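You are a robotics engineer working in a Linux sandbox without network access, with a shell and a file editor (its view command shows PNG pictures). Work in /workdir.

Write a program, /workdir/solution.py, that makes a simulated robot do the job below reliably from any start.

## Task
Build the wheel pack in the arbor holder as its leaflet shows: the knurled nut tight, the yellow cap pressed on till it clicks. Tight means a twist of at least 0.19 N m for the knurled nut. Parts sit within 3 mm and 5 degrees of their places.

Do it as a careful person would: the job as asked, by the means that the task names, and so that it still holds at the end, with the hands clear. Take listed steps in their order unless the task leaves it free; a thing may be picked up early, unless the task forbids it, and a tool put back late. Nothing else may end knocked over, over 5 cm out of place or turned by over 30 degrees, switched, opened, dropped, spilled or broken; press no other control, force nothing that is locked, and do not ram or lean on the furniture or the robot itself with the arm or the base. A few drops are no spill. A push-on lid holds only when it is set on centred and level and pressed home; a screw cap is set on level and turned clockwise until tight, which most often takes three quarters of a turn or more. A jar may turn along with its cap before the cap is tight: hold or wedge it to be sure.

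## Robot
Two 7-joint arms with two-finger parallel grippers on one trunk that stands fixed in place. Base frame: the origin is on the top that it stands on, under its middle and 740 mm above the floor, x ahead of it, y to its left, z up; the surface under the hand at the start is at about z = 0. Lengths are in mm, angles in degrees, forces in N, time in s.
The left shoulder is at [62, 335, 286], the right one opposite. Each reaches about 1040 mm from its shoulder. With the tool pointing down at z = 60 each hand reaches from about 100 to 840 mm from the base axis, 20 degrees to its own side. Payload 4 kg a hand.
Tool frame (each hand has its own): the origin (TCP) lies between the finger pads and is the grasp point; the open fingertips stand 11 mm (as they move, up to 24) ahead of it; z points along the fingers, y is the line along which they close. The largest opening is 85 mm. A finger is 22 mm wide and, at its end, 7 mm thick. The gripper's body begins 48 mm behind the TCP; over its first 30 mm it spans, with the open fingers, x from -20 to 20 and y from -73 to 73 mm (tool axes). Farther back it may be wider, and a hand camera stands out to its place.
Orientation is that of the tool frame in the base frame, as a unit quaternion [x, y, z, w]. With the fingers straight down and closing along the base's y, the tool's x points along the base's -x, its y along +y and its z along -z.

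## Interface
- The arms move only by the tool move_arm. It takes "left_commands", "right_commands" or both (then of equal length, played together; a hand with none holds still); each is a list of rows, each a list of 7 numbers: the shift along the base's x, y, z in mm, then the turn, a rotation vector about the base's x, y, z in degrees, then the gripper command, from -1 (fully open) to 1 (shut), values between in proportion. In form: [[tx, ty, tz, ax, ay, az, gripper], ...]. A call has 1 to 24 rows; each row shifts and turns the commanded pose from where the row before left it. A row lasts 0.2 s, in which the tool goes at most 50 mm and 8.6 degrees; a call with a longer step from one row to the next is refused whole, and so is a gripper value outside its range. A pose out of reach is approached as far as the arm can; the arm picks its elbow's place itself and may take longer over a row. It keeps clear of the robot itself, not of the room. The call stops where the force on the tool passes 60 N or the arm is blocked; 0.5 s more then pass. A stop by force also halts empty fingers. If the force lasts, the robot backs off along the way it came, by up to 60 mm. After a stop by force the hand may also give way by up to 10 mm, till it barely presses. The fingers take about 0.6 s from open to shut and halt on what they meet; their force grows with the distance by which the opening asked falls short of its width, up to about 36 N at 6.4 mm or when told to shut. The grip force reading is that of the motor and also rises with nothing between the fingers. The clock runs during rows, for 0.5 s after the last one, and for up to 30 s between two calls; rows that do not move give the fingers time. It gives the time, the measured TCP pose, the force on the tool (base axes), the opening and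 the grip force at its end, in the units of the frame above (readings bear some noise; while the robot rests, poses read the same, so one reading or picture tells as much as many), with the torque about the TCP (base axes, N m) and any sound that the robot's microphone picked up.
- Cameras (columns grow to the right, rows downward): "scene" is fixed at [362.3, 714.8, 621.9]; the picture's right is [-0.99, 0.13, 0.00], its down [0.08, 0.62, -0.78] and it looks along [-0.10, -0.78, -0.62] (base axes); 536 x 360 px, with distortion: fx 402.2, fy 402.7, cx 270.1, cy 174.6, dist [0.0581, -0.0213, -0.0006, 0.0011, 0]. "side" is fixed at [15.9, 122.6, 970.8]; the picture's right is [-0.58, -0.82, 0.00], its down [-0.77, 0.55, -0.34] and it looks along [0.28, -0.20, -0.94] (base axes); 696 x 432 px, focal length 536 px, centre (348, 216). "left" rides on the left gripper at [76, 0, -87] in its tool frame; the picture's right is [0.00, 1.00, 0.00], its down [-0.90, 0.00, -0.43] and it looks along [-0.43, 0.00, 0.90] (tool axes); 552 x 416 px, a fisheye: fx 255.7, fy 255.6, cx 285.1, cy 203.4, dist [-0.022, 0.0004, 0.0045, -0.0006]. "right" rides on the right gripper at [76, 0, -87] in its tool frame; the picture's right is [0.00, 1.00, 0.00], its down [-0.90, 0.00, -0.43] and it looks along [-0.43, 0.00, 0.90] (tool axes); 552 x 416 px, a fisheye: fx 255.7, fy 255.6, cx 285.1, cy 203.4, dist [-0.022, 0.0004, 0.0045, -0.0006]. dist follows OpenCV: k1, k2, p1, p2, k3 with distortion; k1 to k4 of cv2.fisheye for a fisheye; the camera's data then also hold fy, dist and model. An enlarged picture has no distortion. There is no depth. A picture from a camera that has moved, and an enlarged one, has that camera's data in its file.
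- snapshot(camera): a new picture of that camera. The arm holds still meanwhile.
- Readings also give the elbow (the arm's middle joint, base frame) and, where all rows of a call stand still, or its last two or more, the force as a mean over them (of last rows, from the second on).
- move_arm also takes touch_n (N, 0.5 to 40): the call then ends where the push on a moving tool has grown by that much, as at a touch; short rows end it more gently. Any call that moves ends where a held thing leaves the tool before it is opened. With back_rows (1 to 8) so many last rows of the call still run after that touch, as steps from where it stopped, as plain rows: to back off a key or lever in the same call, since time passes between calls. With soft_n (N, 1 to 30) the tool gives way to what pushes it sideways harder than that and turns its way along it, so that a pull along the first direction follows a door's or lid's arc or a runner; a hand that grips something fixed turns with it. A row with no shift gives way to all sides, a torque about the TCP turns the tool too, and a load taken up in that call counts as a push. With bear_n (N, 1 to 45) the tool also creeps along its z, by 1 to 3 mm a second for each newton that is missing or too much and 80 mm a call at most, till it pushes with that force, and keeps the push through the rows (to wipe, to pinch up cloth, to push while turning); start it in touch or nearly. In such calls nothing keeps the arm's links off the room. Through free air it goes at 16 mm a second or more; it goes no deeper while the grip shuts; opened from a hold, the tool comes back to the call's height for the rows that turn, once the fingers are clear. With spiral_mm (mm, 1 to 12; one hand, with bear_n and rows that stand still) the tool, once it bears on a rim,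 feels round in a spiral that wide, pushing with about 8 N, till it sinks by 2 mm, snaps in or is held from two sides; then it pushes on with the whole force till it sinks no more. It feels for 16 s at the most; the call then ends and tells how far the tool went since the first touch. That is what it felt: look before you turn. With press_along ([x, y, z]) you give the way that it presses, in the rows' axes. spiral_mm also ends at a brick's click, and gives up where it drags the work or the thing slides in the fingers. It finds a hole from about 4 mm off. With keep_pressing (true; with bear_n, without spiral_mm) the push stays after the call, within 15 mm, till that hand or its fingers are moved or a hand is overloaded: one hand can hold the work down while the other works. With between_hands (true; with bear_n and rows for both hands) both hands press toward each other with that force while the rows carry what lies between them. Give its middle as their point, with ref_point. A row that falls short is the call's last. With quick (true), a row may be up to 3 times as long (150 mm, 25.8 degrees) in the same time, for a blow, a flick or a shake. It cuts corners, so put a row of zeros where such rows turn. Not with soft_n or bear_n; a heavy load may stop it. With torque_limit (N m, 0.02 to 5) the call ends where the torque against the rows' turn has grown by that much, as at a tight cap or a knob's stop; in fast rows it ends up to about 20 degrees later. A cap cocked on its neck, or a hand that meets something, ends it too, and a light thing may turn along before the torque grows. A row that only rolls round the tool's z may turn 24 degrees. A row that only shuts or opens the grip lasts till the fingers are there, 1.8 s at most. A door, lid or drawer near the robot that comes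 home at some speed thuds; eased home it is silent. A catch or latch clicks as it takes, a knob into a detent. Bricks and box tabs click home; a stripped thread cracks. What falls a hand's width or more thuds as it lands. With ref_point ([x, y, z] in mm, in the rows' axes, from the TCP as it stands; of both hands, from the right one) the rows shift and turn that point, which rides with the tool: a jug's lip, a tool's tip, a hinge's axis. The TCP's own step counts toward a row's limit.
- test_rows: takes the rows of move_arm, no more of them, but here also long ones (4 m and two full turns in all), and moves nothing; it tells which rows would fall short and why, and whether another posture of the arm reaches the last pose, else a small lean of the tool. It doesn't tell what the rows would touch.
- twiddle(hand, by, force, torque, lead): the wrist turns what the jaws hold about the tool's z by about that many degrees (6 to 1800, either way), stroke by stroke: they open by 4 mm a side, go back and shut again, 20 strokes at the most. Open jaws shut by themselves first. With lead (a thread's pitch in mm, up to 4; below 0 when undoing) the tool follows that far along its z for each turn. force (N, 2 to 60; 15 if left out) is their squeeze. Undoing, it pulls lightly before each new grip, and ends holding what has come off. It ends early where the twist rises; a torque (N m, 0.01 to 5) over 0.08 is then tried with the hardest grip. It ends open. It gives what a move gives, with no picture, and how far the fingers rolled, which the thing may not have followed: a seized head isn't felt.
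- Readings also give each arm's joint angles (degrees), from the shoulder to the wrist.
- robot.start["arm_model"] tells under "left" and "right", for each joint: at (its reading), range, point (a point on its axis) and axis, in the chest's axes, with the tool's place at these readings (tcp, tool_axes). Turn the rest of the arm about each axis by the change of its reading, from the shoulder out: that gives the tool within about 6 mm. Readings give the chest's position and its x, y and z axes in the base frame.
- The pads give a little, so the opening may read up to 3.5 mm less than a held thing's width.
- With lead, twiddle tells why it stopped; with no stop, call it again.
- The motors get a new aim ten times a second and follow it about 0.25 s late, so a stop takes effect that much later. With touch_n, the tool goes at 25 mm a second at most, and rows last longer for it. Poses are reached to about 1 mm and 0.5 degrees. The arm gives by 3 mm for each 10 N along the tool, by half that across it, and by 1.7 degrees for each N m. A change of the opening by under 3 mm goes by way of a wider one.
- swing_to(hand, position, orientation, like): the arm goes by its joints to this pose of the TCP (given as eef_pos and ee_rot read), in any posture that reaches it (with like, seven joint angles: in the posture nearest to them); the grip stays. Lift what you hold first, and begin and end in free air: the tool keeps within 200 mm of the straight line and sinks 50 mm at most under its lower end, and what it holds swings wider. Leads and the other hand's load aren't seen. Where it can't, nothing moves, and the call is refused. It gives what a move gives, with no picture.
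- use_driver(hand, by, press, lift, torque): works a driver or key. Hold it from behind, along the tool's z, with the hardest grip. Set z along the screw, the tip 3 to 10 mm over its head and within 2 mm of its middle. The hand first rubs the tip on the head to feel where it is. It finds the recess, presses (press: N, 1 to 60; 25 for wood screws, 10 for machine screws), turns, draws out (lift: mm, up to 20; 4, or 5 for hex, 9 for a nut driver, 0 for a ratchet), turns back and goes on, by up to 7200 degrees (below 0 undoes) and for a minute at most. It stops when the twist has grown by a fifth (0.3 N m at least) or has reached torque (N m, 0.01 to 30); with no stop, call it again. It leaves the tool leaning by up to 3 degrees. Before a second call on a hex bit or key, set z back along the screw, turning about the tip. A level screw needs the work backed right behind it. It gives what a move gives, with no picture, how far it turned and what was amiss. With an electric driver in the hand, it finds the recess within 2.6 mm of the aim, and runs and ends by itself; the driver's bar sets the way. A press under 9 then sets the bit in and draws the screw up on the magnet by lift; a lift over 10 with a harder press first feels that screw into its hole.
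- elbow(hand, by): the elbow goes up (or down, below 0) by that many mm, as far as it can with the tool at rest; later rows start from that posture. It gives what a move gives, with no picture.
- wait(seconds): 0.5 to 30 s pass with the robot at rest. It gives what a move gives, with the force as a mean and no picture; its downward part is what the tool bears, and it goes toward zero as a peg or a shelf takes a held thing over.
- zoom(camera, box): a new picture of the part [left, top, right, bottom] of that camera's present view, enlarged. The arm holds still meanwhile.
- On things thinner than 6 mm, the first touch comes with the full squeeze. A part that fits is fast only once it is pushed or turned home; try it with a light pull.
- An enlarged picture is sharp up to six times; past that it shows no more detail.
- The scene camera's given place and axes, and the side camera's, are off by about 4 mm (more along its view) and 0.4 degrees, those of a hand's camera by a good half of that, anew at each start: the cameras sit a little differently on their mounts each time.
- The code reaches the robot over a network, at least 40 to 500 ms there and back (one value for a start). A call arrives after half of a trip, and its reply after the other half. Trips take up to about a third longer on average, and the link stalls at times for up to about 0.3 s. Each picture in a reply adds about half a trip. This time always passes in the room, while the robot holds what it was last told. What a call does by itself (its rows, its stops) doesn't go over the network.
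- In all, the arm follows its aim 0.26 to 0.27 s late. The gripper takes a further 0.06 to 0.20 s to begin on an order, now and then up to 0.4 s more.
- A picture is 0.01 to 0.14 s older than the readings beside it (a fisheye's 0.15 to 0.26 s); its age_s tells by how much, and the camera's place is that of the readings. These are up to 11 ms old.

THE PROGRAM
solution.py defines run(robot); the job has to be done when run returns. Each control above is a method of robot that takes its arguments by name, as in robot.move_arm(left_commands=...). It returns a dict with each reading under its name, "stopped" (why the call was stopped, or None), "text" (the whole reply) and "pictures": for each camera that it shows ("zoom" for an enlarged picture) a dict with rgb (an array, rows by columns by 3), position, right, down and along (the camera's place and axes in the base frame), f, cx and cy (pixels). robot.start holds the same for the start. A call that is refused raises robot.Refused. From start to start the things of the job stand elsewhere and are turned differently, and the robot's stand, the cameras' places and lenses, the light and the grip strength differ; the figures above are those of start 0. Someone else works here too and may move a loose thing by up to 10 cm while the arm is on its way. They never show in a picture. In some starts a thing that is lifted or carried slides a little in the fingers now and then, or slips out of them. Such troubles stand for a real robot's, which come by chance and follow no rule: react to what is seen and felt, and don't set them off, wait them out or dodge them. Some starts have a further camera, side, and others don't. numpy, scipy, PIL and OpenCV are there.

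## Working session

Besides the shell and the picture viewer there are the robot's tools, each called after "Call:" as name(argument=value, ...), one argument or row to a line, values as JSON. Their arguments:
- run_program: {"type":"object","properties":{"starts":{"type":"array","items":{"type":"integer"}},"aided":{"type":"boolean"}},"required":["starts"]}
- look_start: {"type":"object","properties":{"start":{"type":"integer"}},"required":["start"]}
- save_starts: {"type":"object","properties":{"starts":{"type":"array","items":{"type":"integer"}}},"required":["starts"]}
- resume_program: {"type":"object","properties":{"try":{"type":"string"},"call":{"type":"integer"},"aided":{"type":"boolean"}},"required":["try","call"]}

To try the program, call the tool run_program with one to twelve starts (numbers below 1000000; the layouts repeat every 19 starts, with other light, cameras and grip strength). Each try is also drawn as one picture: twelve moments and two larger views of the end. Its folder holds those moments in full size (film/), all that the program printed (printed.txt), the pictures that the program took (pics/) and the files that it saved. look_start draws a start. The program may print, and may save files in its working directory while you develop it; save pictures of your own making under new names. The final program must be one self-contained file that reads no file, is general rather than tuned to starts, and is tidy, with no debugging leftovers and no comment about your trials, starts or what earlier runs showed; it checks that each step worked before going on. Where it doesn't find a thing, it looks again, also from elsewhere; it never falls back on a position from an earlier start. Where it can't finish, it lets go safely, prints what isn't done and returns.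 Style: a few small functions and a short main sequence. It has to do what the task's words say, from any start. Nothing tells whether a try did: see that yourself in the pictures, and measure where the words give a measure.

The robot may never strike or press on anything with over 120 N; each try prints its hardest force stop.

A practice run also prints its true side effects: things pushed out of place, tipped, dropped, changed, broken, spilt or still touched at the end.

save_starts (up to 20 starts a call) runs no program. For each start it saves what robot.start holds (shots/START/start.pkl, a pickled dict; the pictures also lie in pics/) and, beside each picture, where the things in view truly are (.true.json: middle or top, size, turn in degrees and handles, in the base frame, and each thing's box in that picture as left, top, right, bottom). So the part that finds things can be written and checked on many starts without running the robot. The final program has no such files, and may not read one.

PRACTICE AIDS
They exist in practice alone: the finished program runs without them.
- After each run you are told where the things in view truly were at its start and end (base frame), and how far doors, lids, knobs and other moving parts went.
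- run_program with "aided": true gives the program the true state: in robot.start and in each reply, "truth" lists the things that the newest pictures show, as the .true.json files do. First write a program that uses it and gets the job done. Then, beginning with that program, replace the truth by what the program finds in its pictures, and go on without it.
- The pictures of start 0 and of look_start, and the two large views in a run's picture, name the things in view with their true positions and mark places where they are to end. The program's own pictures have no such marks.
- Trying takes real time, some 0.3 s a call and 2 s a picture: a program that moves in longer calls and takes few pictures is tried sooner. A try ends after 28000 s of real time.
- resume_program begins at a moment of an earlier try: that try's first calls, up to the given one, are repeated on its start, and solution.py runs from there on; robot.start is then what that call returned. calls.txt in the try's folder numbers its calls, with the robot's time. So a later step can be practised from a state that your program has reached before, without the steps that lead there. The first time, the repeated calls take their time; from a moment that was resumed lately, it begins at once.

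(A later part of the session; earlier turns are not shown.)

```bash
cd /workdir && cat src/10_head.py src/20_shapes.py src/30_vision.py
```

```text
"""Builds the wheel pack: arbor into its holder, spacers and wheels onto it, nut tight, cap pressed on.

Lengths are in mm and angles in degrees. A pose is a pair (point, 3 x 3 matrix of axes) in the base frame.
"""
from contextlib import suppress
from copy import copy
from dataclasses import dataclass, field, replace
from functools import cached_property, lru_cache
from itertools import product

import cv2
import numpy as np
from scipy import ndimage
from scipy.optimize import least_squares
from scipy.sparse.csgraph import dijkstra
from scipy.spatial.transform import Rotation

X, Y, Z = np.eye(3)


class Failed(Exception):
    """A step did not work."""


# ---------------------------------------------------------------- geometry

def unit(v):
    return np.asarray(v, float) / np.linalg.norm(v, axis=-1, keepdims=True)


def turn(axis, degrees):
    return cv2.Rodrigues(np.radians(degrees) * np.asarray(axis, float))[0]


def turn_vector(matrix):
    return Rotation.from_matrix(matrix).as_rotvec(degrees=True)


def angle(a, b):
    return np.degrees(np.arccos(np.clip(unit(a) @ unit(b), -1, 1)))


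def heading(degrees):
    return np.array([np.cos(np.radians(degrees)), np.sin(np.radians(degrees)), 0])


def frame(z, x=(1, 0.01, 0.02)):
    """Axes with the given z, and x as near to the given one as can be."""
    z = unit(z)
    x = unit(x - z * (z @ x) + 1e-9 * np.array([1, 2, 0]))
    return np.array([x, [z[1] * x[2] - z[2] * x[1], z[2] * x[0] - z[0] * x[2], z[0] * x[1] - z[1] * x[0]], z]).T


def placed(pose, points):
    return pose[0] + points @ pose[1].T


def compose(outer, inner):
    return placed(outer, inner[0]), outer[1] @ inner[1]


def inverse(pose):
    return -pose[0] @ pose[1], pose[1].T


def shifted(pose, by):
    return pose[0] + by, pose[1]


def flipped(pose):
    return pose[0], pose[1] * [1, -1, -1]


def lattice(*axes):
    return np.stack(np.meshgrid(*axes, indexing="ij"), -1).astype(float)


# ---------------------------------------------------------------- the parts' shapes

def line_samples(segments, step=2.0):
    """Points along straight edges, with the edges' directions."""
    points, tangents = [], []
    for a, b in np.asarray(segments, float):
        n = max(1, int(np.linalg.norm(b - a) / step))
        points.append(a + np.outer((np.arange(n) + 0.5) / n, b - a))
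        tangents.append(np.tile(unit(b - a), (n, 1)))
    return np.vstack(points), np.vstack(tangents)


def circle_samples(radius, z, step=2.0):
    n = int(2 * np.pi * radius / step)
    out = np.array([heading(a) for a in (np.arange(n) + 0.5) * 360 / n])
    return radius * out + z * Z, np.cross(Z, out)


def joined(samples):
    return tuple(np.vstack(column) for column in zip(*samples))


def outline(corners, z):
    corners = [(x, y, z) for x, y in corners]
    return list(zip(corners, corners[1:] + corners[:1]))


def rectangle(x, y, z):
    return outline([(x, y), (-x, y), (-x, -y), (x, -y)], z)


def unhidden(points, eye, inside):
    """Which of the points the eye sees past the solid that inside() describes."""
    steps = np.arange(1.5, 60, 2.5)[:, None, None]
    return ~inside(points + steps * unit(eye - points)).any(0)


class Turned:
    """A solid of revolution about z, given by the corners (radius, z) of its section.

    Marks are lines on its surface. Smooth corners show only where they form the outline, plain ones never.
    """

    def __init__(self, section, marks=(), smooth=(), plain=()):
        self.section = np.array(section, float)
        self.radius, self.low, self.high = self.section[:, 0].max(), self.section[:, 1].min(), self.section[:, 1].max()
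        self.symmetric = {(r, -z) for r, z in section} == set(section)  # whether it looks the same either way up
        self.circles = joined([circle_samples(*c) for c in section + list(marks) if c[0] > 0 and c not in plain and c not in smooth])
        self.smooth = [self.section[[k - 1, k, k + 1]] for k, c in enumerate(section) if c in smooth]
        self.sides = [(a, b) for a, b in zip(section, section[1:] + section[:1])
                      if abs(a[1] - b[1]) > 2 and a[0] > 0 and a not in plain and b not in plain]
        self.solid = np.zeros((int(4 * (self.high - self.low)) + 9, int(4 * self.radius) + 9), np.uint8)
        cv2.fillPoly(self.solid, [np.int32(np.round(4 * (self.section - [0, self.low - 1])))], 1)
        self.solid = cv2.erode(self.solid, np.ones((3, 3)))

    def inside(self, p):
        row = np.clip(4 * (p[..., 2] - self.low + 1) + 0.5, 0, self.solid.shape[0] - 1)
        column = np.minimum(4 * np.hypot(p[..., 0], p[..., 1]) + 0.5, self.solid.shape[1] - 1)
        return self.solid[row.astype(int), column.astype(int)] > 0

    @lru_cache(maxsize=3000)
    def seen_from(self, polar, distance):
        """The creases and outlines that show to an eye in the xz plane."""
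        eye = distance * turn(Y, polar)[:, 2]
        samples = [self.circles]
        for corners in self.smooth:
            points, tangents = circle_samples(*corners[1])
            facing = [((eye - points) * (dz * np.cross(tangents, Z) - dr * Z)).sum(1) for dr, dz in np.diff(corners, axis=0)]
            samples.append((points[facing[0] * facing[1] < 0], tangents[facing[0] * facing[1] < 0]))
        for (r0, z0), (r1, z1) in self.sides:
            cosine = (r0 + (eye[2] - z0) * (r1 - r0) / (z1 - z0)) / max(eye[0], 1e-6)
            if abs(cosine) < 1:
                for sign in (1, -1):
                    out = heading(sign * np.degrees(np.arccos(cosine)))
                    samples.append(line_samples([(r0 * out + z0 * Z, r1 * out + z1 * Z)], 1.5))
        points, tangents = joined(samples)
        shown = unhidden(points, eye, self.inside)
        return points[shown], tangents[shown]

    def edges(self, pose, eye):
        centre, axis = pose[0], pose[1][:, 2]
        axes, distance = frame(axis, eye - centre), np.linalg.norm(eye - centre)
        points, tangents = self.seen_from(2 * round(angle(axis, eye - centre) / 2), 1.1 ** round(np.log(distance) / 0.0953))
        return centre + points @ axes.T, tangents @ axes.T

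    def depth(self, axis):
        """How far the lowest point lies under the origin."""
        return (self.section[:, 0] * np.hypot(axis[0], axis[1]) - self.section[:, 1] * axis[2]).max()

    @cached_property
    def skin(self):
        """Points all over the surface."""
        ends = np.c_[self.section[:, 0], 0 * self.section[:, 0], self.section[:, 1]]
        section = np.vstack([ends, line_samples(list(zip(ends, np.roll(ends, -1, 0))))[0]])
        return np.vstack([circle_samples(r, z, 1.5)[0] for r, _, z in section if r > 1])


class Wire:
    """A solid given by its edges and by a test for the points that it hides."""

    def __init__(self, samples, inside):
        (self.points, self.tangents), self.inside = joined(samples), inside

    def edges(self, pose, eye):
        centre, axes = pose
        shown = unhidden(self.points, (eye - centre) @ axes, self.inside)
        return centre + self.points[shown] @ axes.T, self.tangents[shown] @ axes.T


def ring(radius, height, bore=10.25, hub=None):
    h = height / 2
    upper = [(bore, h - 1), (bore + 1, h), (radius - 0.6, h), (radius, h - 0.6)]
    return Turned(upper + [(r, -z) for r, z in upper[::-1]], marks=[(hub, h), (hub, -h)] if hub else [])


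def in_foot(p):
    x, y = np.abs(p[..., 0]), np.abs(p[..., 1])
    return ((np.maximum(x, y) < 14.6) & (x + y < 25.6) & (np.abs(p[..., 2] + 21) < 14.6)) | ARBOR.inside(p)


def in_holder(p):
    out = np.abs(p[..., :2]).max(-1)
    return (out > 16.9) & (out < BLOCK - 0.4) & (p[..., 2] < SOCKET_TOP - 0.4)


# The arbor's origin is the middle of its flange, the holder's lies on the bench, the others' is their middle.
FLANGE, BALANCE, SHOULDER, TIP = 6.0, 23.0, 115.0, 148.0
PLATE, BLOCK, SOCKET_TOP, BOARD, PEDESTAL = (45, 55), 27.0, 52.0, 12.0, 24.0
SHOULDER_TOP, ARBOR_TOP = SOCKET_TOP + FLANGE + SHOULDER, SOCKET_TOP + FLANGE + TIP
ARBOR = Turned([(0, -36), (14.5, -36), (14.5, -6), (23.5, -6), (24, -5.5), (24, 5.5), (23.5, 6), (9.9, 6), (9.9, 113.8),
                (8.5, 115.2), (5.8, 115.2), (5.8, 146), (4.8, 148), (0, 148)], smooth=[(23.5, -6), (23.5, 6)], plain=[(14.5, -36), (14.5, -6)])
OCTAGON = [(15, 11), (11, 15), (-11, 15), (-15, 11), (-15, -11), (-11, -15), (11, -15), (15, -11)]
SCREWS = [np.array([x, y, 0]) for x in (-33, 33) for y in (-43, 43)]
HOLDER = Wire([line_samples(rectangle(r, r, SOCKET_TOP - z)) for r, z in ((BLOCK, 0), (16.85, 0), (15.35, 1.5))]
              + [(at + p, t) for at in SCREWS for p, t in (circle_samples(5.85, 14.5, 1.5), circle_samples(3.05, 14.9, 1.5))],
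              in_holder)
CUP = Turned([(10.25, -13), (10.25, -8), (22.5, -8), (33.3, 6.7), (33.5, 14), (37.5, 14), (37.5, 6.6), (25, -14), (11.25, -14)])
CAP = Turned([(0, 9), (7.2, 9), (9.3, 6.4), (9.5, -8.2), (9, -9), (7.6, -9), (6.2, -8), (6.2, 4), (0, 4)],
             marks=[(9.4, 1.7)], smooth=[(9.3, 6.4), (9.5, -8.2), (7.6, -9)])


@dataclass(eq=False)
class Part:
    name: str
    shape: Turned
    colour: str
    bands: list  # radius, lower and upper end of each cylinder on which the fingers may press, the best first
    seat: float  # the height of its origin in the finished pack
    mouth: float = SHOULDER_TOP  # the height at which its lower end meets what guides it
    loose: float = 0  # how far over its seat it rests till it is screwed or pressed home
    reversible: bool = True  # whether it may go on either way up
    pose: tuple = None  # None while it is in a hand, or lost
    last: np.ndarray = None  # where it was lost
    fitted: bool = False
    tried: list = field(default_factory=list)  # the plans by which it has been picked
    missed: list = field(default_factory=list)  # the places at which it was not, on a closer look

    def lose(self, place=None):
        self.pose, self.last = None, place

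    def covers(self, point):
        points = np.vstack([self.shape.skin[::9], 0.4 * self.shape.skin[::9]])
        return np.linalg.norm((placed(self.pose, points) - point)[:, :2], axis=1).min() < 4.5


def kit():
    """The parts in the leaflet's order."""
    def plain(name, colour, radius, height, floor, hub=None):
        return Part(name, ring(radius, height, hub=hub), colour, [(radius, -height / 2, height / 2)], floor + height / 2)

    return [Part("arbor", ARBOR, "black", [(9.9, FLANGE, SHOULDER), (24, -FLANGE, FLANGE)], 58, SOCKET_TOP, reversible=False),
            plain("blue spacer", "blue", 16, 15, 64),
            plain("wide wheel", "orange", 30, 12, 79, hub=22.5),
            plain("black spacer", "black", 16, 24, 91),
            plain("narrow wheel", "green", 25, 8, 115, hub=17.5),
            plain("red spacer", "red", 16, 18, 123),
            Part("cup wheel", CUP, "grey", [(37.5, 6, 14)], 155, reversible=False),
            plain("brass bush", "brass", 16, 28, 147),
            Part("knurled nut", ring(17, 16, bore=6.1), "grey", [(17, -8, 8)], 184, ARBOR_TOP, loose=10, reversible=False),
            Part("yellow cap", CAP, "yellow", [(9.5, -8.5, 6)], 204, ARBOR_TOP, loose=1, reversible=False)]


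# ---------------------------------------------------------------- pictures

BINS, CELL = 12, 2
CELLS = lattice(np.arange(-80, 760, CELL), np.arange(-700, 760, CELL), [0])[:, :, 0]
COLOURS = {  # ranges of hue (degrees), saturation and brightness (the bench has 1)
    "red": ((-20, 9), (0.45, 1), (0.25, 9)),
    "orange": ((9, 24), (0.5, 1), (0.5, 9)),
    "brass": ((36, 56), (0.42, 1), (0.35, 9)),
    "yellow": ((40, 62), (0.62, 1), (0.6, 9)),
    "green": ((110, 165), (0.3, 1), (0.25, 9)),
    "blue": ((208, 240), (0.5, 1), (0.3, 9)),
    "teal": ((180, 212), (0.18, 0.62), (0.25, 1.3)),
    "wood": ((20, 38), (0.2, 0.62), (0.45, 2)),
    "beige": ((35, 56), (0.065, 0.22), (0.6, 1.6)),
    "black": ((-60, 300), (0, 0.35), (0, 0.62)),
    "grey": ((-60, 300), (0, 0.17), (0.6, 9)),
}


def camera_of(picture):
    axes = np.stack([picture[k] for k in ("right", "down", "along")], 1)
    return np.array(picture["position"]), Rotation.from_matrix(axes).as_matrix()


def mounted(camera, error):
    position, axes = camera
    return position + axes @ error[:3], axes @ turn(error[3:], 1)


class View:
    """An enlarged (so undistorted) picture with its camera."""

    def __init__(self, picture, arm):
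        self.arm, self.told = arm, camera_of(picture)
        self.f, self.middle = picture["f"], np.array([picture["cx"], picture["cy"]]) - 0.5
        self.rgb = picture["rgb"].astype(np.float32) / np.float32(arm.white)
        self.size = np.array(self.rgb.shape[1::-1])

    @property
    def given(self):
        """The camera's pose as the arm's readings have it."""
        return shifted(self.told, -self.arm.offset)

    @property
    def camera(self):
        """The camera's pose, corrected by the shift and turn in which its mount is off."""
        return mounted(self.given, self.arm.mount)

    def project(self, points, camera=None):
        eye, axes = camera or self.camera
        local = (points - eye) @ axes
        return self.f * local[..., :2] / np.maximum(local[..., 2:], 1) + self.middle

    def within(self, pixels, margin=2):
        return ((pixels > margin) & (pixels < self.size - 1 - margin)).all(-1)

    def scale(self, point):
        """Pixels for each mm at that point."""
        eye, axes = self.camera
        return self.f / max((point - eye) @ axes[:, 2], 1)

    def sample(self, image, points):
        """The image's values at a lattice of points, and which of them are in view."""
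        pixels = self.project(points).astype(np.float32)
        return cv2.remap(image.astype(np.float32), pixels, None, cv2.INTER_LINEAR), self.within(pixels)

    @cached_property
    def hsv(self):
        hsv = cv2.cvtColor(cv2.GaussianBlur(self.rgb, (0, 0), 0.8), cv2.COLOR_RGB2HSV)
        hsv[..., 0] = (hsv[..., 0] + 60) % 360 - 60
        bench = (hsv[..., 1] < 0.15) & (hsv[..., 2] > 70) & (hsv[..., 2] < 175)
        hsv[..., 2] /= np.median(hsv[..., 2][bench]) if bench.mean() > 0.05 else 115
        return hsv

    def mask(self, colour):
        low, high = np.array(COLOURS[colour], np.float32).T
        return ((self.hsv >= low) & (self.hsv <= high)).all(-1)

    @cached_property
    def contrast(self):
        """Where grey is lighter or darker than its near surroundings."""
        light = np.uint8(np.clip(50 * np.log(self.hsv[..., 2] + 0.05) + 160, 0, 255))
        return (cv2.absdiff(light, cv2.medianBlur(light, 45)) > 6) & (self.hsv[..., 1] < 0.25)

    @cached_property
    def edges(self):
        """Edge points; and for each direction and pixel the nearest such point and its distance."""
        image = cv2.GaussianBlur(np.log(self.rgb + 40), (0, 0), 0.9 if self.f < 700 else 1.3)
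        gx, gy = cv2.Sobel(image, -1, 1, 0), cv2.Sobel(image, -1, 0, 1)
        xx, yy, xy = (gx * gx).sum(2), (gy * gy).sum(2), (gx * gy).sum(2)
        strength, normal = np.sqrt(xx + yy), np.arctan2(2 * xy, xx - yy) / 2
        across = np.dstack([np.cos(normal), np.sin(normal)])
        pixels = np.float32(np.dstack(np.indices(strength.shape)[::-1]))
        ahead, behind = (cv2.remap(strength, pixels + s * across, None, cv2.INTER_LINEAR) for s in (1, -1))
        least = np.maximum(4 * np.median(strength), 0.14 * cv2.dilate(strength, np.ones((21, 21))))
        ridge = strength > np.maximum(np.maximum(ahead, behind), least)
        pixels += across * ((ahead - behind) / (4 * strength - 2 * ahead - 2 * behind + 1e-6) * ridge)[..., None]
        points, nearest, distance, first = [], [], [], 0
        for k in range(BINS):
            chosen = ridge & (np.cos(2 * (normal - k * np.pi / BINS)) > np.cos(2 * np.pi / BINS))
            chosen[0, 0] = True
            d, label = cv2.distanceTransformWithLabels(np.uint8(~chosen), cv2.DIST_L2, 5, labelType=cv2.DIST_LABEL_PIXEL)
            points.append(pixels[chosen])
            nearest.append(np.uint16(np.minimum(label - 1 + first, 65535)))
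            distance.append(np.uint8(np.minimum(4 * d, 255)))
            first += chosen.sum()
        return np.vstack(points), np.array(nearest), np.array(distance)

    def outline(self, shape, pose, camera=None):
        """The shape's visible edge points, their pixels, their normals in the picture and their direction bins."""
        camera = camera or self.camera
        points, tangents = shape.edges(pose, camera[0])
        pixels = self.project(points, camera)
        along = unit(self.project(points + 0.1 * tangents, camera) - pixels + 1e-9)
        normals = along[:, ::-1] * [-1, 1]
        return points, pixels, normals, np.round(np.arctan2(normals[:, 1], normals[:, 0]) * BINS / np.pi).astype(int) % BINS


def match(view, shape, pose, reach):
    """Pairs the shape's edge points with the picture's: points, directions of the gaps, gaps (mm) and weights."""
    eye, axes = view.camera
    points, pixels, normals, bins = view.outline(shape, pose)
    seen = view.within(pixels)
    points, pixels, normals, bins = points[seen], pixels[seen], normals[seen], bins[seen]
    found, nearest, _ = view.edges
    column, row = np.round(pixels).astype(int).T
    offset = found[nearest[bins, row, column]] - pixels
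    plane = np.c_[normals, -((pixels - view.middle) * normals).sum(1) / view.f] @ axes.T
    scale = view.f / ((points - eye) @ axes[:, 2]) * np.linalg.norm(plane, axis=1)
    gap = (offset * normals).sum(1) / scale
    away = np.hypot(gap, np.maximum(np.linalg.norm(offset, axis=1) - 1, 0) / scale / 2)
    weight = np.maximum(1 - (away / np.maximum(reach, 1.8 / scale)) ** 2, 0) ** 2
    return points, unit(plane), gap, weight


def support(views, shape, pose, reach=0.7):
    """The share of the shape's edges that the views bear out, low unless they do so in both directions."""
    found, wanted = 0, 10
    for view in views:
        _, push, _, weight = match(view, shape, pose, reach)
        normals = push @ view.camera[1][:, :2]
        found += np.sqrt(abs(np.linalg.det(normals.T @ (normals * weight[:, None]))))
        wanted += np.sqrt(abs(np.linalg.det(normals.T @ normals)))
    return found / wanted


def refine(views, shape, pose, reaches=(4, 3, 2, 2, 1.5, 1, 1, 0.7, 0.7), freedom=np.eye(6)):
    """Fits the pose to the edges by the motions that freedom's rows allow. Gives it with the share of edges borne out."""
    centre, axes = pose
    for reach in reaches:
        points, push, gap, weight = (np.concatenate(c) for c in zip(*(match(v, shape, (centre, axes), reach) for v in views)))
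        rows = np.hstack([push, np.cross(points - centre, push) / 20]) @ freedom.T
        step = np.linalg.solve(rows.T @ (rows * weight[:, None]) + 0.2 * np.eye(len(freedom)), rows.T @ (weight * gap)) @ freedom
        centre, axes = centre + step[:3], turn(step[3:] / 20, np.degrees(1)) @ axes
    return (centre, axes), support(views, shape, (centre, axes), reaches[-1])


def search(views, shape, poses, shifts, blur=2.0, keep=4):
    """Tries each pose at each shift and gives the few whose edges lie nearest to the pictures'."""
    total, count = np.zeros((len(poses), len(shifts))), np.full((len(poses), 1), 10.0)
    for view in views:
        camera, distance = view.camera, view.edges[2]
        middle = np.mean([pose[0] for pose in poses], 0)
        moves = np.round(view.project(middle + shifts) - view.project(middle)).astype(int) @ [1, view.size[0]]
        worth = np.exp(-0.5 * (np.arange(256, dtype=np.float32) / (4 * blur * view.scale(middle))) ** 2)
        for k, pose in enumerate(poses):
            _, pixels, _, bins = view.outline(shape, pose, camera)
            used = np.linspace(0, len(pixels) - 1, 60).astype(int)
            used = used[view.within(pixels[used])]
            index = bins[used] * distance[0].size + np.round(pixels[used]).astype(int) @ [1, view.size[0]]
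            total[k] += worth[distance.take(index[:, None] + moves, mode="clip")].sum(0)
            count[k] += len(used)
    score = total / count
    return [(poses[k][0] + shifts[score[k].argmax()], poses[k][1]) for k in np.argsort(-score.max(1))[:keep]]


def best_fit(views, shape, poses, **options):
    return max((refine(views, shape, pose, **options) for pose in poses), key=lambda fit: fit[1])


def polished(views, shape, poses, freedom=np.eye(6), **options):
    """The best fit from these poses, then nudged every way and fitted again for as long as that improves it."""
    best = best_fit(views, shape, poses, freedom=freedom, **options)
    while True:
        (centre, axes), lever = best[0], max(shape.radius, shape.high)
        poses = [(centre + step[:3], turn(step[3:] / lever, np.degrees(1)) @ axes) for step in np.vstack([freedom, -freedom]) * 1.8]
        better = best_fit(views, shape, poses, freedom=freedom, reaches=(1.5, 1, 1, 0.7, 0.7))
        if better[1] < best[1] + 0.005:
            return best
        best = better


def mosaic(views, images, points):
    """The mean of the views' images at a lattice of points."""
    total, seen = 0, 0
    for view, image in zip(views, images):
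        values, within = view.sample(image, points)
        total, seen = total + values * within, seen + within
    return total / np.maximum(seen, 1)


def peaks(views, masks, height, radius, most, allowed=True):
    """The places at that height where the views agree best that their masks are set."""
    points = CELLS + height * Z
    share = ndimage.gaussian_filter(mosaic(views, masks, points) * allowed, 0.6 * radius / CELL)
    top = (share == ndimage.maximum_filter(share, 7)) & (share > 0.03)
    return points[top][np.argsort(-share[top])[:most]]


def showing(views, point, most=4):
    """The views that show the point best."""
    views = [view for view in views if view.within(view.project(point), 12)]
    return sorted(views, key=lambda view: -view.scale(point) * (view.camera[0] - point)[2] / np.linalg.norm(view.camera[0] - point))[:most]
```

```bash
cd /workdir && cat src/40_finding.py src/45_bench.py src/50_arm.py
```

```text
# ---------------------------------------------------------------- finding things

UPRIGHT = np.eye(6)[[0, 1, 2, 5]]


def around(reach, step, heights=(0,)):
    span = np.arange(-reach, reach + 0.01, step)
    return lattice(span, span, heights).reshape(-1, 3)


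def find_holder(views):
    def fitted(view, point, reach):
        poses = [(point * [1, 1, 0], turn(Z, yaw)) for yaw in range(-90, 90, 3)]
        return best_fit([view], HOLDER, search([view], HOLDER, poses, around(reach, 1.5), blur=1), reaches=(2, 1.5, 1, 1), freedom=UPRIGHT)

    seeds = peaks(views, [view.mask("teal") for view in views], BOARD, 75, 3)
    fits = [fitted(view, fitted(view, seed, 39)[0][0], 21) for seed in seeds for view in showing(views, seed)]
    (centre, axes), score = max(fits, key=lambda fit: fit[1], default=((0 * Z, np.eye(3)), 0))
    return (centre * [1, 1, 0], axes), score


def calibrate(views, rough):
    """From one camera's views of the holder from several sides: the holder's pose, and how the camera's mount is off."""
    marks = lattice((-30, 30), (-30, 30), (BOARD, SOCKET_TOP)).reshape(-1, 3)
    poses = [(rough[0] + z * Z, rough[1] @ turn(Z, yaw)) for z in range(-9, 10, 3) for yaw in (-1.5, 0, 1.5)]
    fits = [best_fit([view], HOLDER, search([view], HOLDER, poses, around(15, 0.6), blur=0.5),
                     reaches=(1, 1, 0.7, 0.7, 0.5, 0.5), freedom=UPRIGHT) for view in views]
    seen = [(view, view.project(placed(pose, marks))) for view, (pose, score) in zip(views, fits) if score > 0.35]
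    if len(seen) < 3:
        return None

    def holder(x):
        return rough[0] + [x[0], x[1], 0], rough[1] @ turn(Z, x[2])

    def errors(x):
        gaps = [view.project(placed(holder(x), marks), mounted(view.given, x[3:])) - pixels for view, pixels in seen]
        return np.r_[np.ravel(gaps), x[3:] / [2, 2, 3, 0.25, 0.25, 0.25]]

    x = least_squares(errors, np.zeros(9), loss="soft_l1").x
    return holder(x), x[3:]


def resting_poses(part, point):
    """The ways in which the part may rest with its middle over the point, and its lowest end level with it."""
    if part.shape is ARBOR:
        tilts, step = (0, 20, 40, 58, 72, 82, 91, 97, 104), 6
    else:
        tilts, step = range(0, 91 if part.shape.symmetric else 181, 15), 15
    axes = [turn(Z, yaw) @ turn(Y, tilt) for tilt in tilts
            for yaw in np.linspace(0, 360, 1 + int(360 / step * np.sin(np.radians(tilt))), endpoint=False)]
    return [(point + Z * part.shape.depth(a[:, 2]), a) for a in axes]


def colour_share(views, part, pose):
    """How much of the part's surface at this pose has the part's colour."""
    skin = part.shape.skin[::7]
    points = placed(pose, skin[(np.abs(skin[:, 2]) <= FLANGE) | (part.shape is not ARBOR)])[None]
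    values, seen = zip(*(view.sample(view.mask(part.colour), points) for view in views))
    return (np.array(values) * seen).sum() / (np.sum(seen) + 1)


def rated(views, part, fit):
    """The fit, with its score lowered unless the part's colour shows there too."""
    return fit[0], fit[1] * min(1.0, colour_share(views, part, fit[0]) / 0.4)


def fit_near(views, part, point, floor=0, fit=polished):
    """The pose near the point, resting at about the floor's height, that explains the views best; and its score."""
    poses = resting_poses(part, np.r_[point[:2], floor])
    shifts = around(max(16, 0.8 * part.shape.radius), 2, (0, BOARD, PEDESTAL))
    return rated(views, part, fit(views, part.shape, search(views, part.shape, poses, shifts)))


def find(views, part, others, ground):
    """Looks for the part wherever the ground is low and free of the other parts. Gives its likeliest pose and the score."""
    def plausible(pose, score):
        points = placed(pose, part.shape.skin[::5])
        afloat = (points[:, 2] - ground[cell_of(points)]).min() > 6
        doubted = any(np.linalg.norm(pose[0] - place) < 15 for place in part.missed) or any(other.covers(pose[0]) for other in others)
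        return pose, score * 0.6 ** (int(afloat) + int(doubted))

    masks = [view.contrast if part.colour == "grey" else view.mask(part.colour) for view in views]
    height, dull = PEDESTAL + 10 if part.shape.radius > 24 else 20, part.colour in ("grey", "black")
    fits = []
    for seed in peaks(views, masks, height, min(part.shape.radius, 30), 50 if dull else 8, ground < 40):
        near = showing(views, seed)
        if len(near) > 1 and not any(other.covers(seed) for other in others):
            fits.append((*plausible(*fit_near(near, part, seed, fit=best_fit)), near))
    fits = [plausible(*rated(near, part, polished(near, part.shape, [pose]))) for pose, _, near in sorted(fits, key=lambda fit: -fit[1])[:3]]
    return max(fits, key=lambda fit: fit[1], default=(None, 0))


def foot_pose(views, pose):
    """The arbor's pose, turned about its axis so that its x and y lie along the sides of its square foot.

    It goes by the directions of the foot's faint edges, since a shadow shifts the ones that lie on the bench.
    """
    starts, ends = np.array(outline(OCTAGON, -36) + [((x, y, -35), (x, y, -7)) for x, y in OCTAGON], float).transpose(1, 0, 2)
    lines, offsets = np.linspace(starts, ends, 16, axis=1), np.linspace(-1, 1, 9) * np.repeat([2.0, 0.8], 8)[:, None]

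    def sharpness(view, pose):
        eye = placed(inverse(pose), view.camera[0])
        bands = lines[:, :, None] + (offsets[..., None] * unit(np.cross(ends - starts, eye - starts))[:, None])[:, None]
        light = np.log(view.sample(view.hsv[..., 2], placed(pose, bands).reshape(256, 9, 3))[0] + 0.05).reshape(16, 16, 9)
        slopes = np.clip(np.diff(light) / np.diff(offsets)[:, None], -0.13, 0.13)
        shown = unhidden(lines.reshape(-1, 3), eye, in_foot).reshape(16, 16, 1)
        return np.abs((slopes * shown).sum(1)).max(1) @ np.linalg.norm(ends - starts, axis=1)

    poses = [(pose[0], pose[1] @ turn(Z, yaw)) for yaw in range(90)]
    scores = [sum(sharpness(view, pose) for view in views) for pose in poses]
    return poses[ndimage.gaussian_filter1d(scores, 1, mode="wrap").argmax()]


def between_pads(view, shape, hand, believed):
    """The pose of a held part, which may have slid and turned along the pads; its score; and how far it has gone."""
    pads, sight = hand[1][:, 1], frame(believed[0] - view.camera[0]).T
    pivot = placed(hand, 12 * Z) if shape is ARBOR else believed[0]
    across = np.c_[sight[:2], np.zeros((2, 3))]
    free = np.vstack([across, np.r_[0, 0, 0, pads]])

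    def gone(pose):
        x, y, z = placed(pose, placed(inverse(believed), pivot)) - pivot
        return np.linalg.norm([x, y, max(z, -0.4 * z)]) + 0.3 * angle(pose[1][:, 2], believed[1][:, 2])

    def fitted(pose, freedom=free):
        return refine([view], shape, pose, (2, 1.5, 1, 1, 0.7, 0.5, 0.5), freedom)

    def worth(fit):
        return fit[1] - 0.015 * gone(fit[0])

    turns = [turn(pads, tilt) for tilt in range(-30, 31, 3)]
    poses = [(pivot + by @ (believed[0] - pivot) - drop * Z, by @ believed[1]) for by in turns for drop in (0, 5, 10, 15)]
    slid = max(map(fitted, search([view], shape, poses, around(6, 1) @ sight, blur=0.7, keep=10)), key=worth)[0]
    slid = max((fitted(shifted(slid, depth * unit(slid[0] - view.camera[0]))) for depth in np.arange(-9, 9.1, 1.5)), key=worth)
    still = fitted(believed, free if shape is ARBOR else across)
    pose, score = slid if worth(slid) > worth(still) + 0.06 else still
    return pose, score, gone(pose)


# ---------------------------------------------------------------- what stands in the way

LEAFLET = 210  # half its width
BOARD_BUMPS = (  # pegs, socket and pedestals of the two boards: x, y, half width, height
    [(-35, 3, 8, 17), (45, 3, 8, 17), (-35, -81, 8, 17), (45, -81, 8, 17), (45, 83, 5, 17), (-35, 83, 22, 26)],
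    [(-35, 0, 10, 29), (35, -81, 10, 29), (30, 79, 10, 29), (-45, -83, 5, 17)])


def cell_of(points):
    index = np.clip((points[..., :2] - CELLS[0, 0, :2]) / CELL + 0.5, 0, np.array(CELLS.shape[:2]) - 1).astype(int)
    return index[..., 0], index[..., 1]


def block(pose, x, y, half, height):
    """The heights of an upright block that stands at (x, y) in the pose's frame."""
    return height * (np.abs(((CELLS - pose[0]) @ pose[1])[..., :2] - (x, y)) <= half).all(-1)


def rectangles(views, colour):
    """Poses and half sizes of the boards of that colour."""
    mask = np.uint8(mosaic(views, [view.mask(colour) for view in views], CELLS + BOARD * Z) > 0.5)
    mask = cv2.morphologyEx(cv2.morphologyEx(mask, cv2.MORPH_OPEN, np.ones((5, 5))), cv2.MORPH_CLOSE, np.ones((17, 17)))
    for contour in cv2.findContours(mask, cv2.RETR_EXTERNAL, cv2.CHAIN_APPROX_NONE)[0]:
        if cv2.contourArea(contour) > 9000 / CELL ** 2:
            middle, size, yaw = cv2.minAreaRect(np.float32(CELLS[contour[:, 0, 1], contour[:, 0, 0], :2]))
            yield (np.r_[middle, 0], turn(Z, yaw + 90 * (size[0] > size[1]))), np.sort(size) / 2 + 1


def board_heights(views, pose):
    """Tells the two wooden boards, and which way round they lie, by their pegs."""
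    def shape(bumps):
        tops = [(np.array([x, y, 0]), line_samples(rectangle(r, r, z)) if r > 20 else circle_samples(r, z)) for x, y, r, z in bumps]
        return Wire([(at + p, t) for at, (p, t) in tops], lambda p: p[..., 2] < 0)

    near = showing(views, pose[0], 6)
    choices = [(bumps, (pose[0], pose[1] @ turn(Z, yaw))) for bumps in BOARD_BUMPS for yaw in (0, 180)]
    bumps, pose = max(choices, key=lambda choice: support(near, shape(choice[0]), choice[1], 2.5))
    return np.max([block(pose, 0, 0, (80, 125), BOARD)] + [block(pose, x, y, r + 1, z) for x, y, r, z in bumps], 0)


def kit_heights(views, pose, half):
    """The neighbouring job's board: what stands on it is carved out by where the views see past it."""
    heights = block(pose, 0, 0, half, BOARD)
    board, bench = [view.mask("beige") for view in views], [view.mask("beige") | view.mask("grey") for view in views]
    cells = CELLS[heights > 0][None]
    solid, top = True, BOARD
    for z in range(18, 130, 4):
        solid = solid & (mosaic(views, board if z < 40 else bench, cells + z * Z)[0] < 0.15)
        top = np.where(solid, z + 4, top)
    heights[heights > 0] = top
    return heights


def best_edge(worth, yaw):
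    sums = ndimage.uniform_filter1d(worth[cell_of(CELLS @ turn(Z, yaw).T)], 2 * LEAFLET // CELL, 1, mode="constant")
    return sums.max(), yaw, sums.argmax()


def leaflet_heights(views, holder):
    """The leaflets lean back from their lower edges, which show as long steps from the grey bench to white paper."""
    light = mosaic(views, [view.hsv[..., 2] * (view.hsv[..., 1] < 0.15) for view in views], CELLS + 2 * Z)
    seen = mosaic(views, [np.ones(view.size[::-1]) for view in views], CELLS) > 0.5
    paper, bench = (np.roll(ndimage.uniform_filter(light, 3), shift, 0) for shift in (-3, 4))
    sheet = np.roll(ndimage.uniform_filter(np.float32(light > 1.2), (21, 3)), -12, 0) > 0.55
    step = sheet & (paper > 1.2) & (paper > 1.3 * bench) & (bench > 0.4) & (CELLS[..., 0] > holder[0][0] + 90)
    worth = np.where(step, 1.0, -0.5) * ndimage.binary_erosion(seen, iterations=10)
    heights = np.zeros(light.shape)
    while True:
        score, yaw, index = max(best_edge(worth, yaw) for yaw in np.arange(-15, 15.1, 0.5))
        if score < 0.1:
            return heights
        local = CELLS @ turn(Z, yaw) - CELLS.reshape(-1, 3)[index]
        beside = np.abs(local[..., 1]) < LEAFLET + 3
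        heights = np.maximum(heights, beside * np.clip(1.45 * (local[..., 0] + 4), 0, 270))
        worth[beside] = -0.5


def stray_heights(views, explained):
    """What else shows in brass or blue: fittings, with the bar that carries them, and hoses that lie about."""
    stray = mosaic(views, [view.mask("brass") | view.mask("blue") for view in views], CELLS + 35 * Z) > 0.5
    stray = ndimage.binary_opening(stray & ~ndimage.binary_dilation(explained, iterations=15))
    return 60 * ndimage.binary_dilation(stray, np.ones((3, 3)), iterations=12)


def fixed_heights(holder):
    """The holder, the robot's trunk and the arms' feet."""
    base = (0 * Z, np.eye(3))
    return np.max([block(holder, 0, 0, PLATE, BOARD), block(holder, 0, 0, BLOCK + 1, SOCKET_TOP), block(base, 0, 0, 50, 120),
                   block(base, 0, 0, (88, 28), 120), block(base, -60, 0, (85, 30), 2000)]
                  + [block(holder, x, y, 6, 15) for x, y, _ in SCREWS]
                  + [340 * (np.linalg.norm(CELLS - (60, y, 0), axis=-1) < 60) for y in (-330, 330)], 0)


def part_heights(parts):
    heights = np.zeros(CELLS.shape[:2], np.float32)
    for part in parts:
        points = placed(part.pose, part.shape.skin)
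        np.maximum.at(heights, cell_of(points), points[:, 2])
    return heights


def ground_heights(views, holder):
    """The heights of the fixtures, the leaflets and the wooden boards."""
    boards = [board_heights(views, pose) for pose, _ in rectangles(views, "wood")]
    return np.max([fixed_heights(holder), leaflet_heights(views, holder)] + boards, 0)


def bench_heights(views, ground, parts):
    """The heights of all that stands on the bench, but for the parts."""
    under_parts = ndimage.binary_dilation(part_heights(parts) > 0, iterations=3)
    kits = [kit_heights(views, pose, half) for pose, half in rectangles(views, "beige")]
    heights = np.max([ground] + [np.where(under_parts, np.minimum(heights, BOARD), heights) for heights in kits], 0)
    return np.maximum(heights, stray_heights(views, under_parts | (heights > BOARD))).astype(np.float32)


# ---------------------------------------------------------------- the arms

UPPER_ARM, FOREARM, HAND = 420.8, 314.3, 309.5
JOINT_RANGES = np.array([(-175, 175), (-126, 126), (-175, 175), (2, 145), (-175, 175), (-117, 117), (-175, 175)])
JOINT_SIGNS = {"left": np.array([-1, 1, 1, 1, 1, 1, 1]), "right": np.array([1, 1, -1, 1, -1, 1, -1])}
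CAMERA, PALM, OPEN = np.array([75.6, 0, -87.3]), -48.0, 85.0


def tool(azimuth, lean=0):
    """The axes of a tool that points down, its camera to that azimuth, and then leans so that the camera rises."""
    return turn(Z, azimuth - 180) @ turn(Y, 180 + lean)


def tip_depth(width):
    """How far the fingertips stand ahead of the TCP at this opening."""
    return np.sqrt(57 ** 2 - (width / 2 - 5.5) ** 2) - 32.4


def hand_boxes(width):
    """The hand at this opening as boxes, each with its ranges of x, |y| and z."""
    inner, tip = width / 2, tip_depth(width)
    return np.array([[(-11, 11), (inner, inner + 7), (tip - 6, tip)],
                     [(-11, 11), (inner, inner + 13), (tip - 40, tip - 6)],
                     [(-20, 20), (inner, inner + 34), (PALM, tip - 39)],
                     [(-21, 21), (inner, 66), (PALM, -34)],
                     [(-22, 22), (0, max(66, inner + 33)), (-100, PALM)],
                     [(-59, 100), (0, 21), (-121, -82)],
                     [(30, 82), (0, 48), (-167, -140)],
                     [(-40, 40), (0, 40), (-260, -100)]])


@lru_cache(maxsize=100)
def hand_skin(width):
    """Points all over the hand at this opening."""
    points = []
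    for k, box in enumerate(hand_boxes(width)):
        step = 4 if k < 2 else 10
        grid = lattice(*(np.linspace(a, b, 2 + int((b - a) / step)) for a, b in box)).reshape(-1, 3)
        points.append(grid[np.isclose(grid[..., None], box).any((1, 2))])
    points = np.vstack(points)
    return np.vstack([points, points * [1, -1, 1]])


def in_hand(points, width, margin):
    """Whether any of the points (tool frame) lies in the hand. The margin does not apply toward the pads."""
    boxes = hand_boxes(width) + [(-margin, margin), (0, margin), (-margin, margin)]
    boxes[:4, 1, 0] += 0.5
    points = np.c_[points[:, 0], np.abs(points[:, 1]), points[:, 2]][:, None]
    return ((points >= boxes[..., 0]) & (points <= boxes[..., 1])).all(-1).any()


@dataclass(eq=False)
class Hold:
    """A part between the fingers: its pose in the tool frame, and its width where they press."""
    part: Part
    pose: tuple
    width: float

    @property
    def release(self):
        """The opening at which the fingers are clear of it."""
        return min(max(self.width + 8, 32), OPEN)

    def load(self, every=1):
        """Points all over the hand and the part (tool frame)."""
        return np.vstack([hand_skin(self.width)[::every], placed(self.pose, self.part.shape.skin[::5 * every])])


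def white_of(picture):
    pixels = picture["rgb"][::4, ::4].reshape(-1, 3).astype(float)
    grey = pixels[(np.ptp(pixels, axis=1) < 0.25 * pixels.max(1)) & (pixels.max(1) > 60)]
    return np.median(grey / grey[:, 1:2], 0)


class Arm:
    """One arm with its hand and camera."""

    def __init__(self, robot, side):
        self.robot, self.side, self.reading = robot, side, robot.start
        self.outward = Y if side == "left" else -Y
        self.shoulder = np.array([60, 0, 285.8]) + 330 * self.outward
        self.lens = robot.start["pictures"][side]
        self.camera = CAMERA, self.pose[1].T @ camera_of(self.lens)[1]
        self.white, self.mount = white_of(self.lens), np.zeros(6)
        self.offset, self.pictures = 0 * Z, 0  # the mean gap between the camera's told place and the readings'
        self.opening = OPEN
        self.holder = None  # the holder's pose as this arm measures it
        self.hold = None
        self.clicked = False

    def read(self, name):
        return np.array(self.reading[f"{self.side}_{name}"], float)

    @property
    def pose(self):
        return self.read("eef_pos"), Rotation.from_quat(self.read("ee_rot")).as_matrix()

    @property
    def joints(self):
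        return self.read("joint angles") * JOINT_SIGNS[self.side]

    def solve(self, pose):
        """The joint angles for this pose with the elbow up, or None."""
        reach = pose[0] - HAND * pose[1][:, 2] - self.shoulder
        d = np.linalg.norm(reach)
        if not 250 < d < 730:
            return None
        q1 = np.degrees(np.arctan2(reach[1], reach[0]))
        q2 = np.degrees(np.arccos(reach[2] / d) - np.arccos((UPPER_ARM ** 2 + d * d - FOREARM ** 2) / (2 * UPPER_ARM * d)))
        q4 = np.degrees(np.arccos((d * d - UPPER_ARM ** 2 - FOREARM ** 2) / (2 * UPPER_ARM * FOREARM)))
        m = (turn(Z, q1) @ turn(Y, q2 + q4)).T @ pose[1]
        wrist = np.degrees([np.arctan2(m[1, 2], m[0, 2]), np.arccos(np.clip(m[2, 2], -1, 1)), np.arctan2(-m[2, 1], m[2, 0])])
        if abs(wrist[0]) > 115:
            wrist = (wrist * [1, -1, 1] + [360, 180, 360]) % 360 - 180
        return np.r_[q1, q2, 0, q4, wrist]

    def chain(self, joints):
        """The elbow, the wrist and the tool's pose at these joint angles."""
        upper = turn(Z, joints[0]) @ turn(Y, joints[1])
        fore = upper @ turn(Z, joints[2]) @ turn(Y, joints[3])
        hand = fore @ turn(Z, joints[4]) @ turn(Y, joints[5]) @ turn(Z, joints[6] + 180)
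        elbow = self.shoulder + UPPER_ARM * upper[:, 2]
        wrist = elbow + FOREARM * fore[:, 2]
        return elbow, wrist, (wrist + HAND * hand[:, 2], hand)

    def call(self, control, **arguments):
        """Calls one of the robot's controls for this hand. Gives why it stopped, if it did."""
        if control not in ("move_arm", "wait"):
            arguments["hand"] = self.side
        try:
            self.reading = getattr(self.robot, control)(**arguments)
        except self.robot.Refused as refusal:
            raise Failed(f"{control} was refused: {refusal}")
        self.clicked |= any(f"heard: {sound}" in self.reading["text"] for sound in ("snap", "click"))
        return self.reading["stopped"]

    def play(self, rows, **options):
        """Plays rows of shifts and turns with the grip as it is."""
        grip = float(np.clip(1 - 2 * self.opening / OPEN, -1, 1))
        return self.call("move_arm", **{f"{self.side}_commands": [[*map(float, row), grip] for row in rows]}, **options)

    def move(self, pose, step=30.0, **options):
        """Goes straight to the pose. Gives why it stopped, if it did."""
        while True:
            now = self.pose
            way = np.r_[pose[0] - now[0], turn_vector(pose[1] @ now[1].T)]
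            count = int(max(np.linalg.norm(way[:3]) / step, np.linalg.norm(way[3:]) / 6)) + 1
            stopped = self.play([way / count] * min(count, 24), **options)
            if stopped or count <= 24 or np.linalg.norm(self.pose[0] - now[0]) < 1:
                return stopped

    def settle(self, pose, **options):
        """Goes to the pose, and corrects what is left over."""
        for _ in range(3):
            stopped = self.move(pose, **options)
            if stopped or (np.linalg.norm(self.pose[0] - pose[0]) < 1.1 and np.linalg.norm(turn_vector(pose[1] @ self.pose[1].T)) < 0.7):
                return stopped

    def grip(self, opening):
        self.opening = min(opening, OPEN)
        self.play([np.zeros(6)] * 3)

    def swing(self, joints, pose):
        """Goes by the joints to the pose. Gives whether the robot found a way."""
        try:
            stopped = self.call("swing_to", position=pose[0].tolist(), orientation=Rotation.from_matrix(pose[1]).as_quat().tolist(),
                                like=(joints * JOINT_SIGNS[self.side]).tolist())
        except Failed:
            return False
        if stopped:
            raise Failed(f"the {self.side} arm was stopped on its way")
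        return True

    def view(self, point, radius):
        """An enlarged picture of what lies within the radius around the point."""
        self.call("wait", seconds=0.5)
        x, y, z = placed(inverse(compose(self.pose, self.camera)), point)
        off = np.hypot(x, y) + 1e-6
        half = min(self.lens["f"] * np.arctan(radius / np.hypot(off, z)), 200)
        middle = self.lens["f"] * np.arctan2(off, z) * np.array([x, y]) / off + (self.lens["cx"], self.lens["cy"])
        middle = np.clip(middle, half + 1, np.array(self.lens["rgb"].shape[1::-1]) - half - 1)
        view = View(self.robot.zoom(camera=self.side, box=np.r_[middle - half, middle + half].tolist())["pictures"]["zoom"], self)
        self.pictures += 1
        self.offset = self.offset + (view.given[0] - placed(self.pose, CAMERA)) / self.pictures
        return view

    def load(self):
        """Points all over the hand and the part in it (tool frame)."""
        return self.hold.load() if self.hold else hand_skin(self.opening)
```

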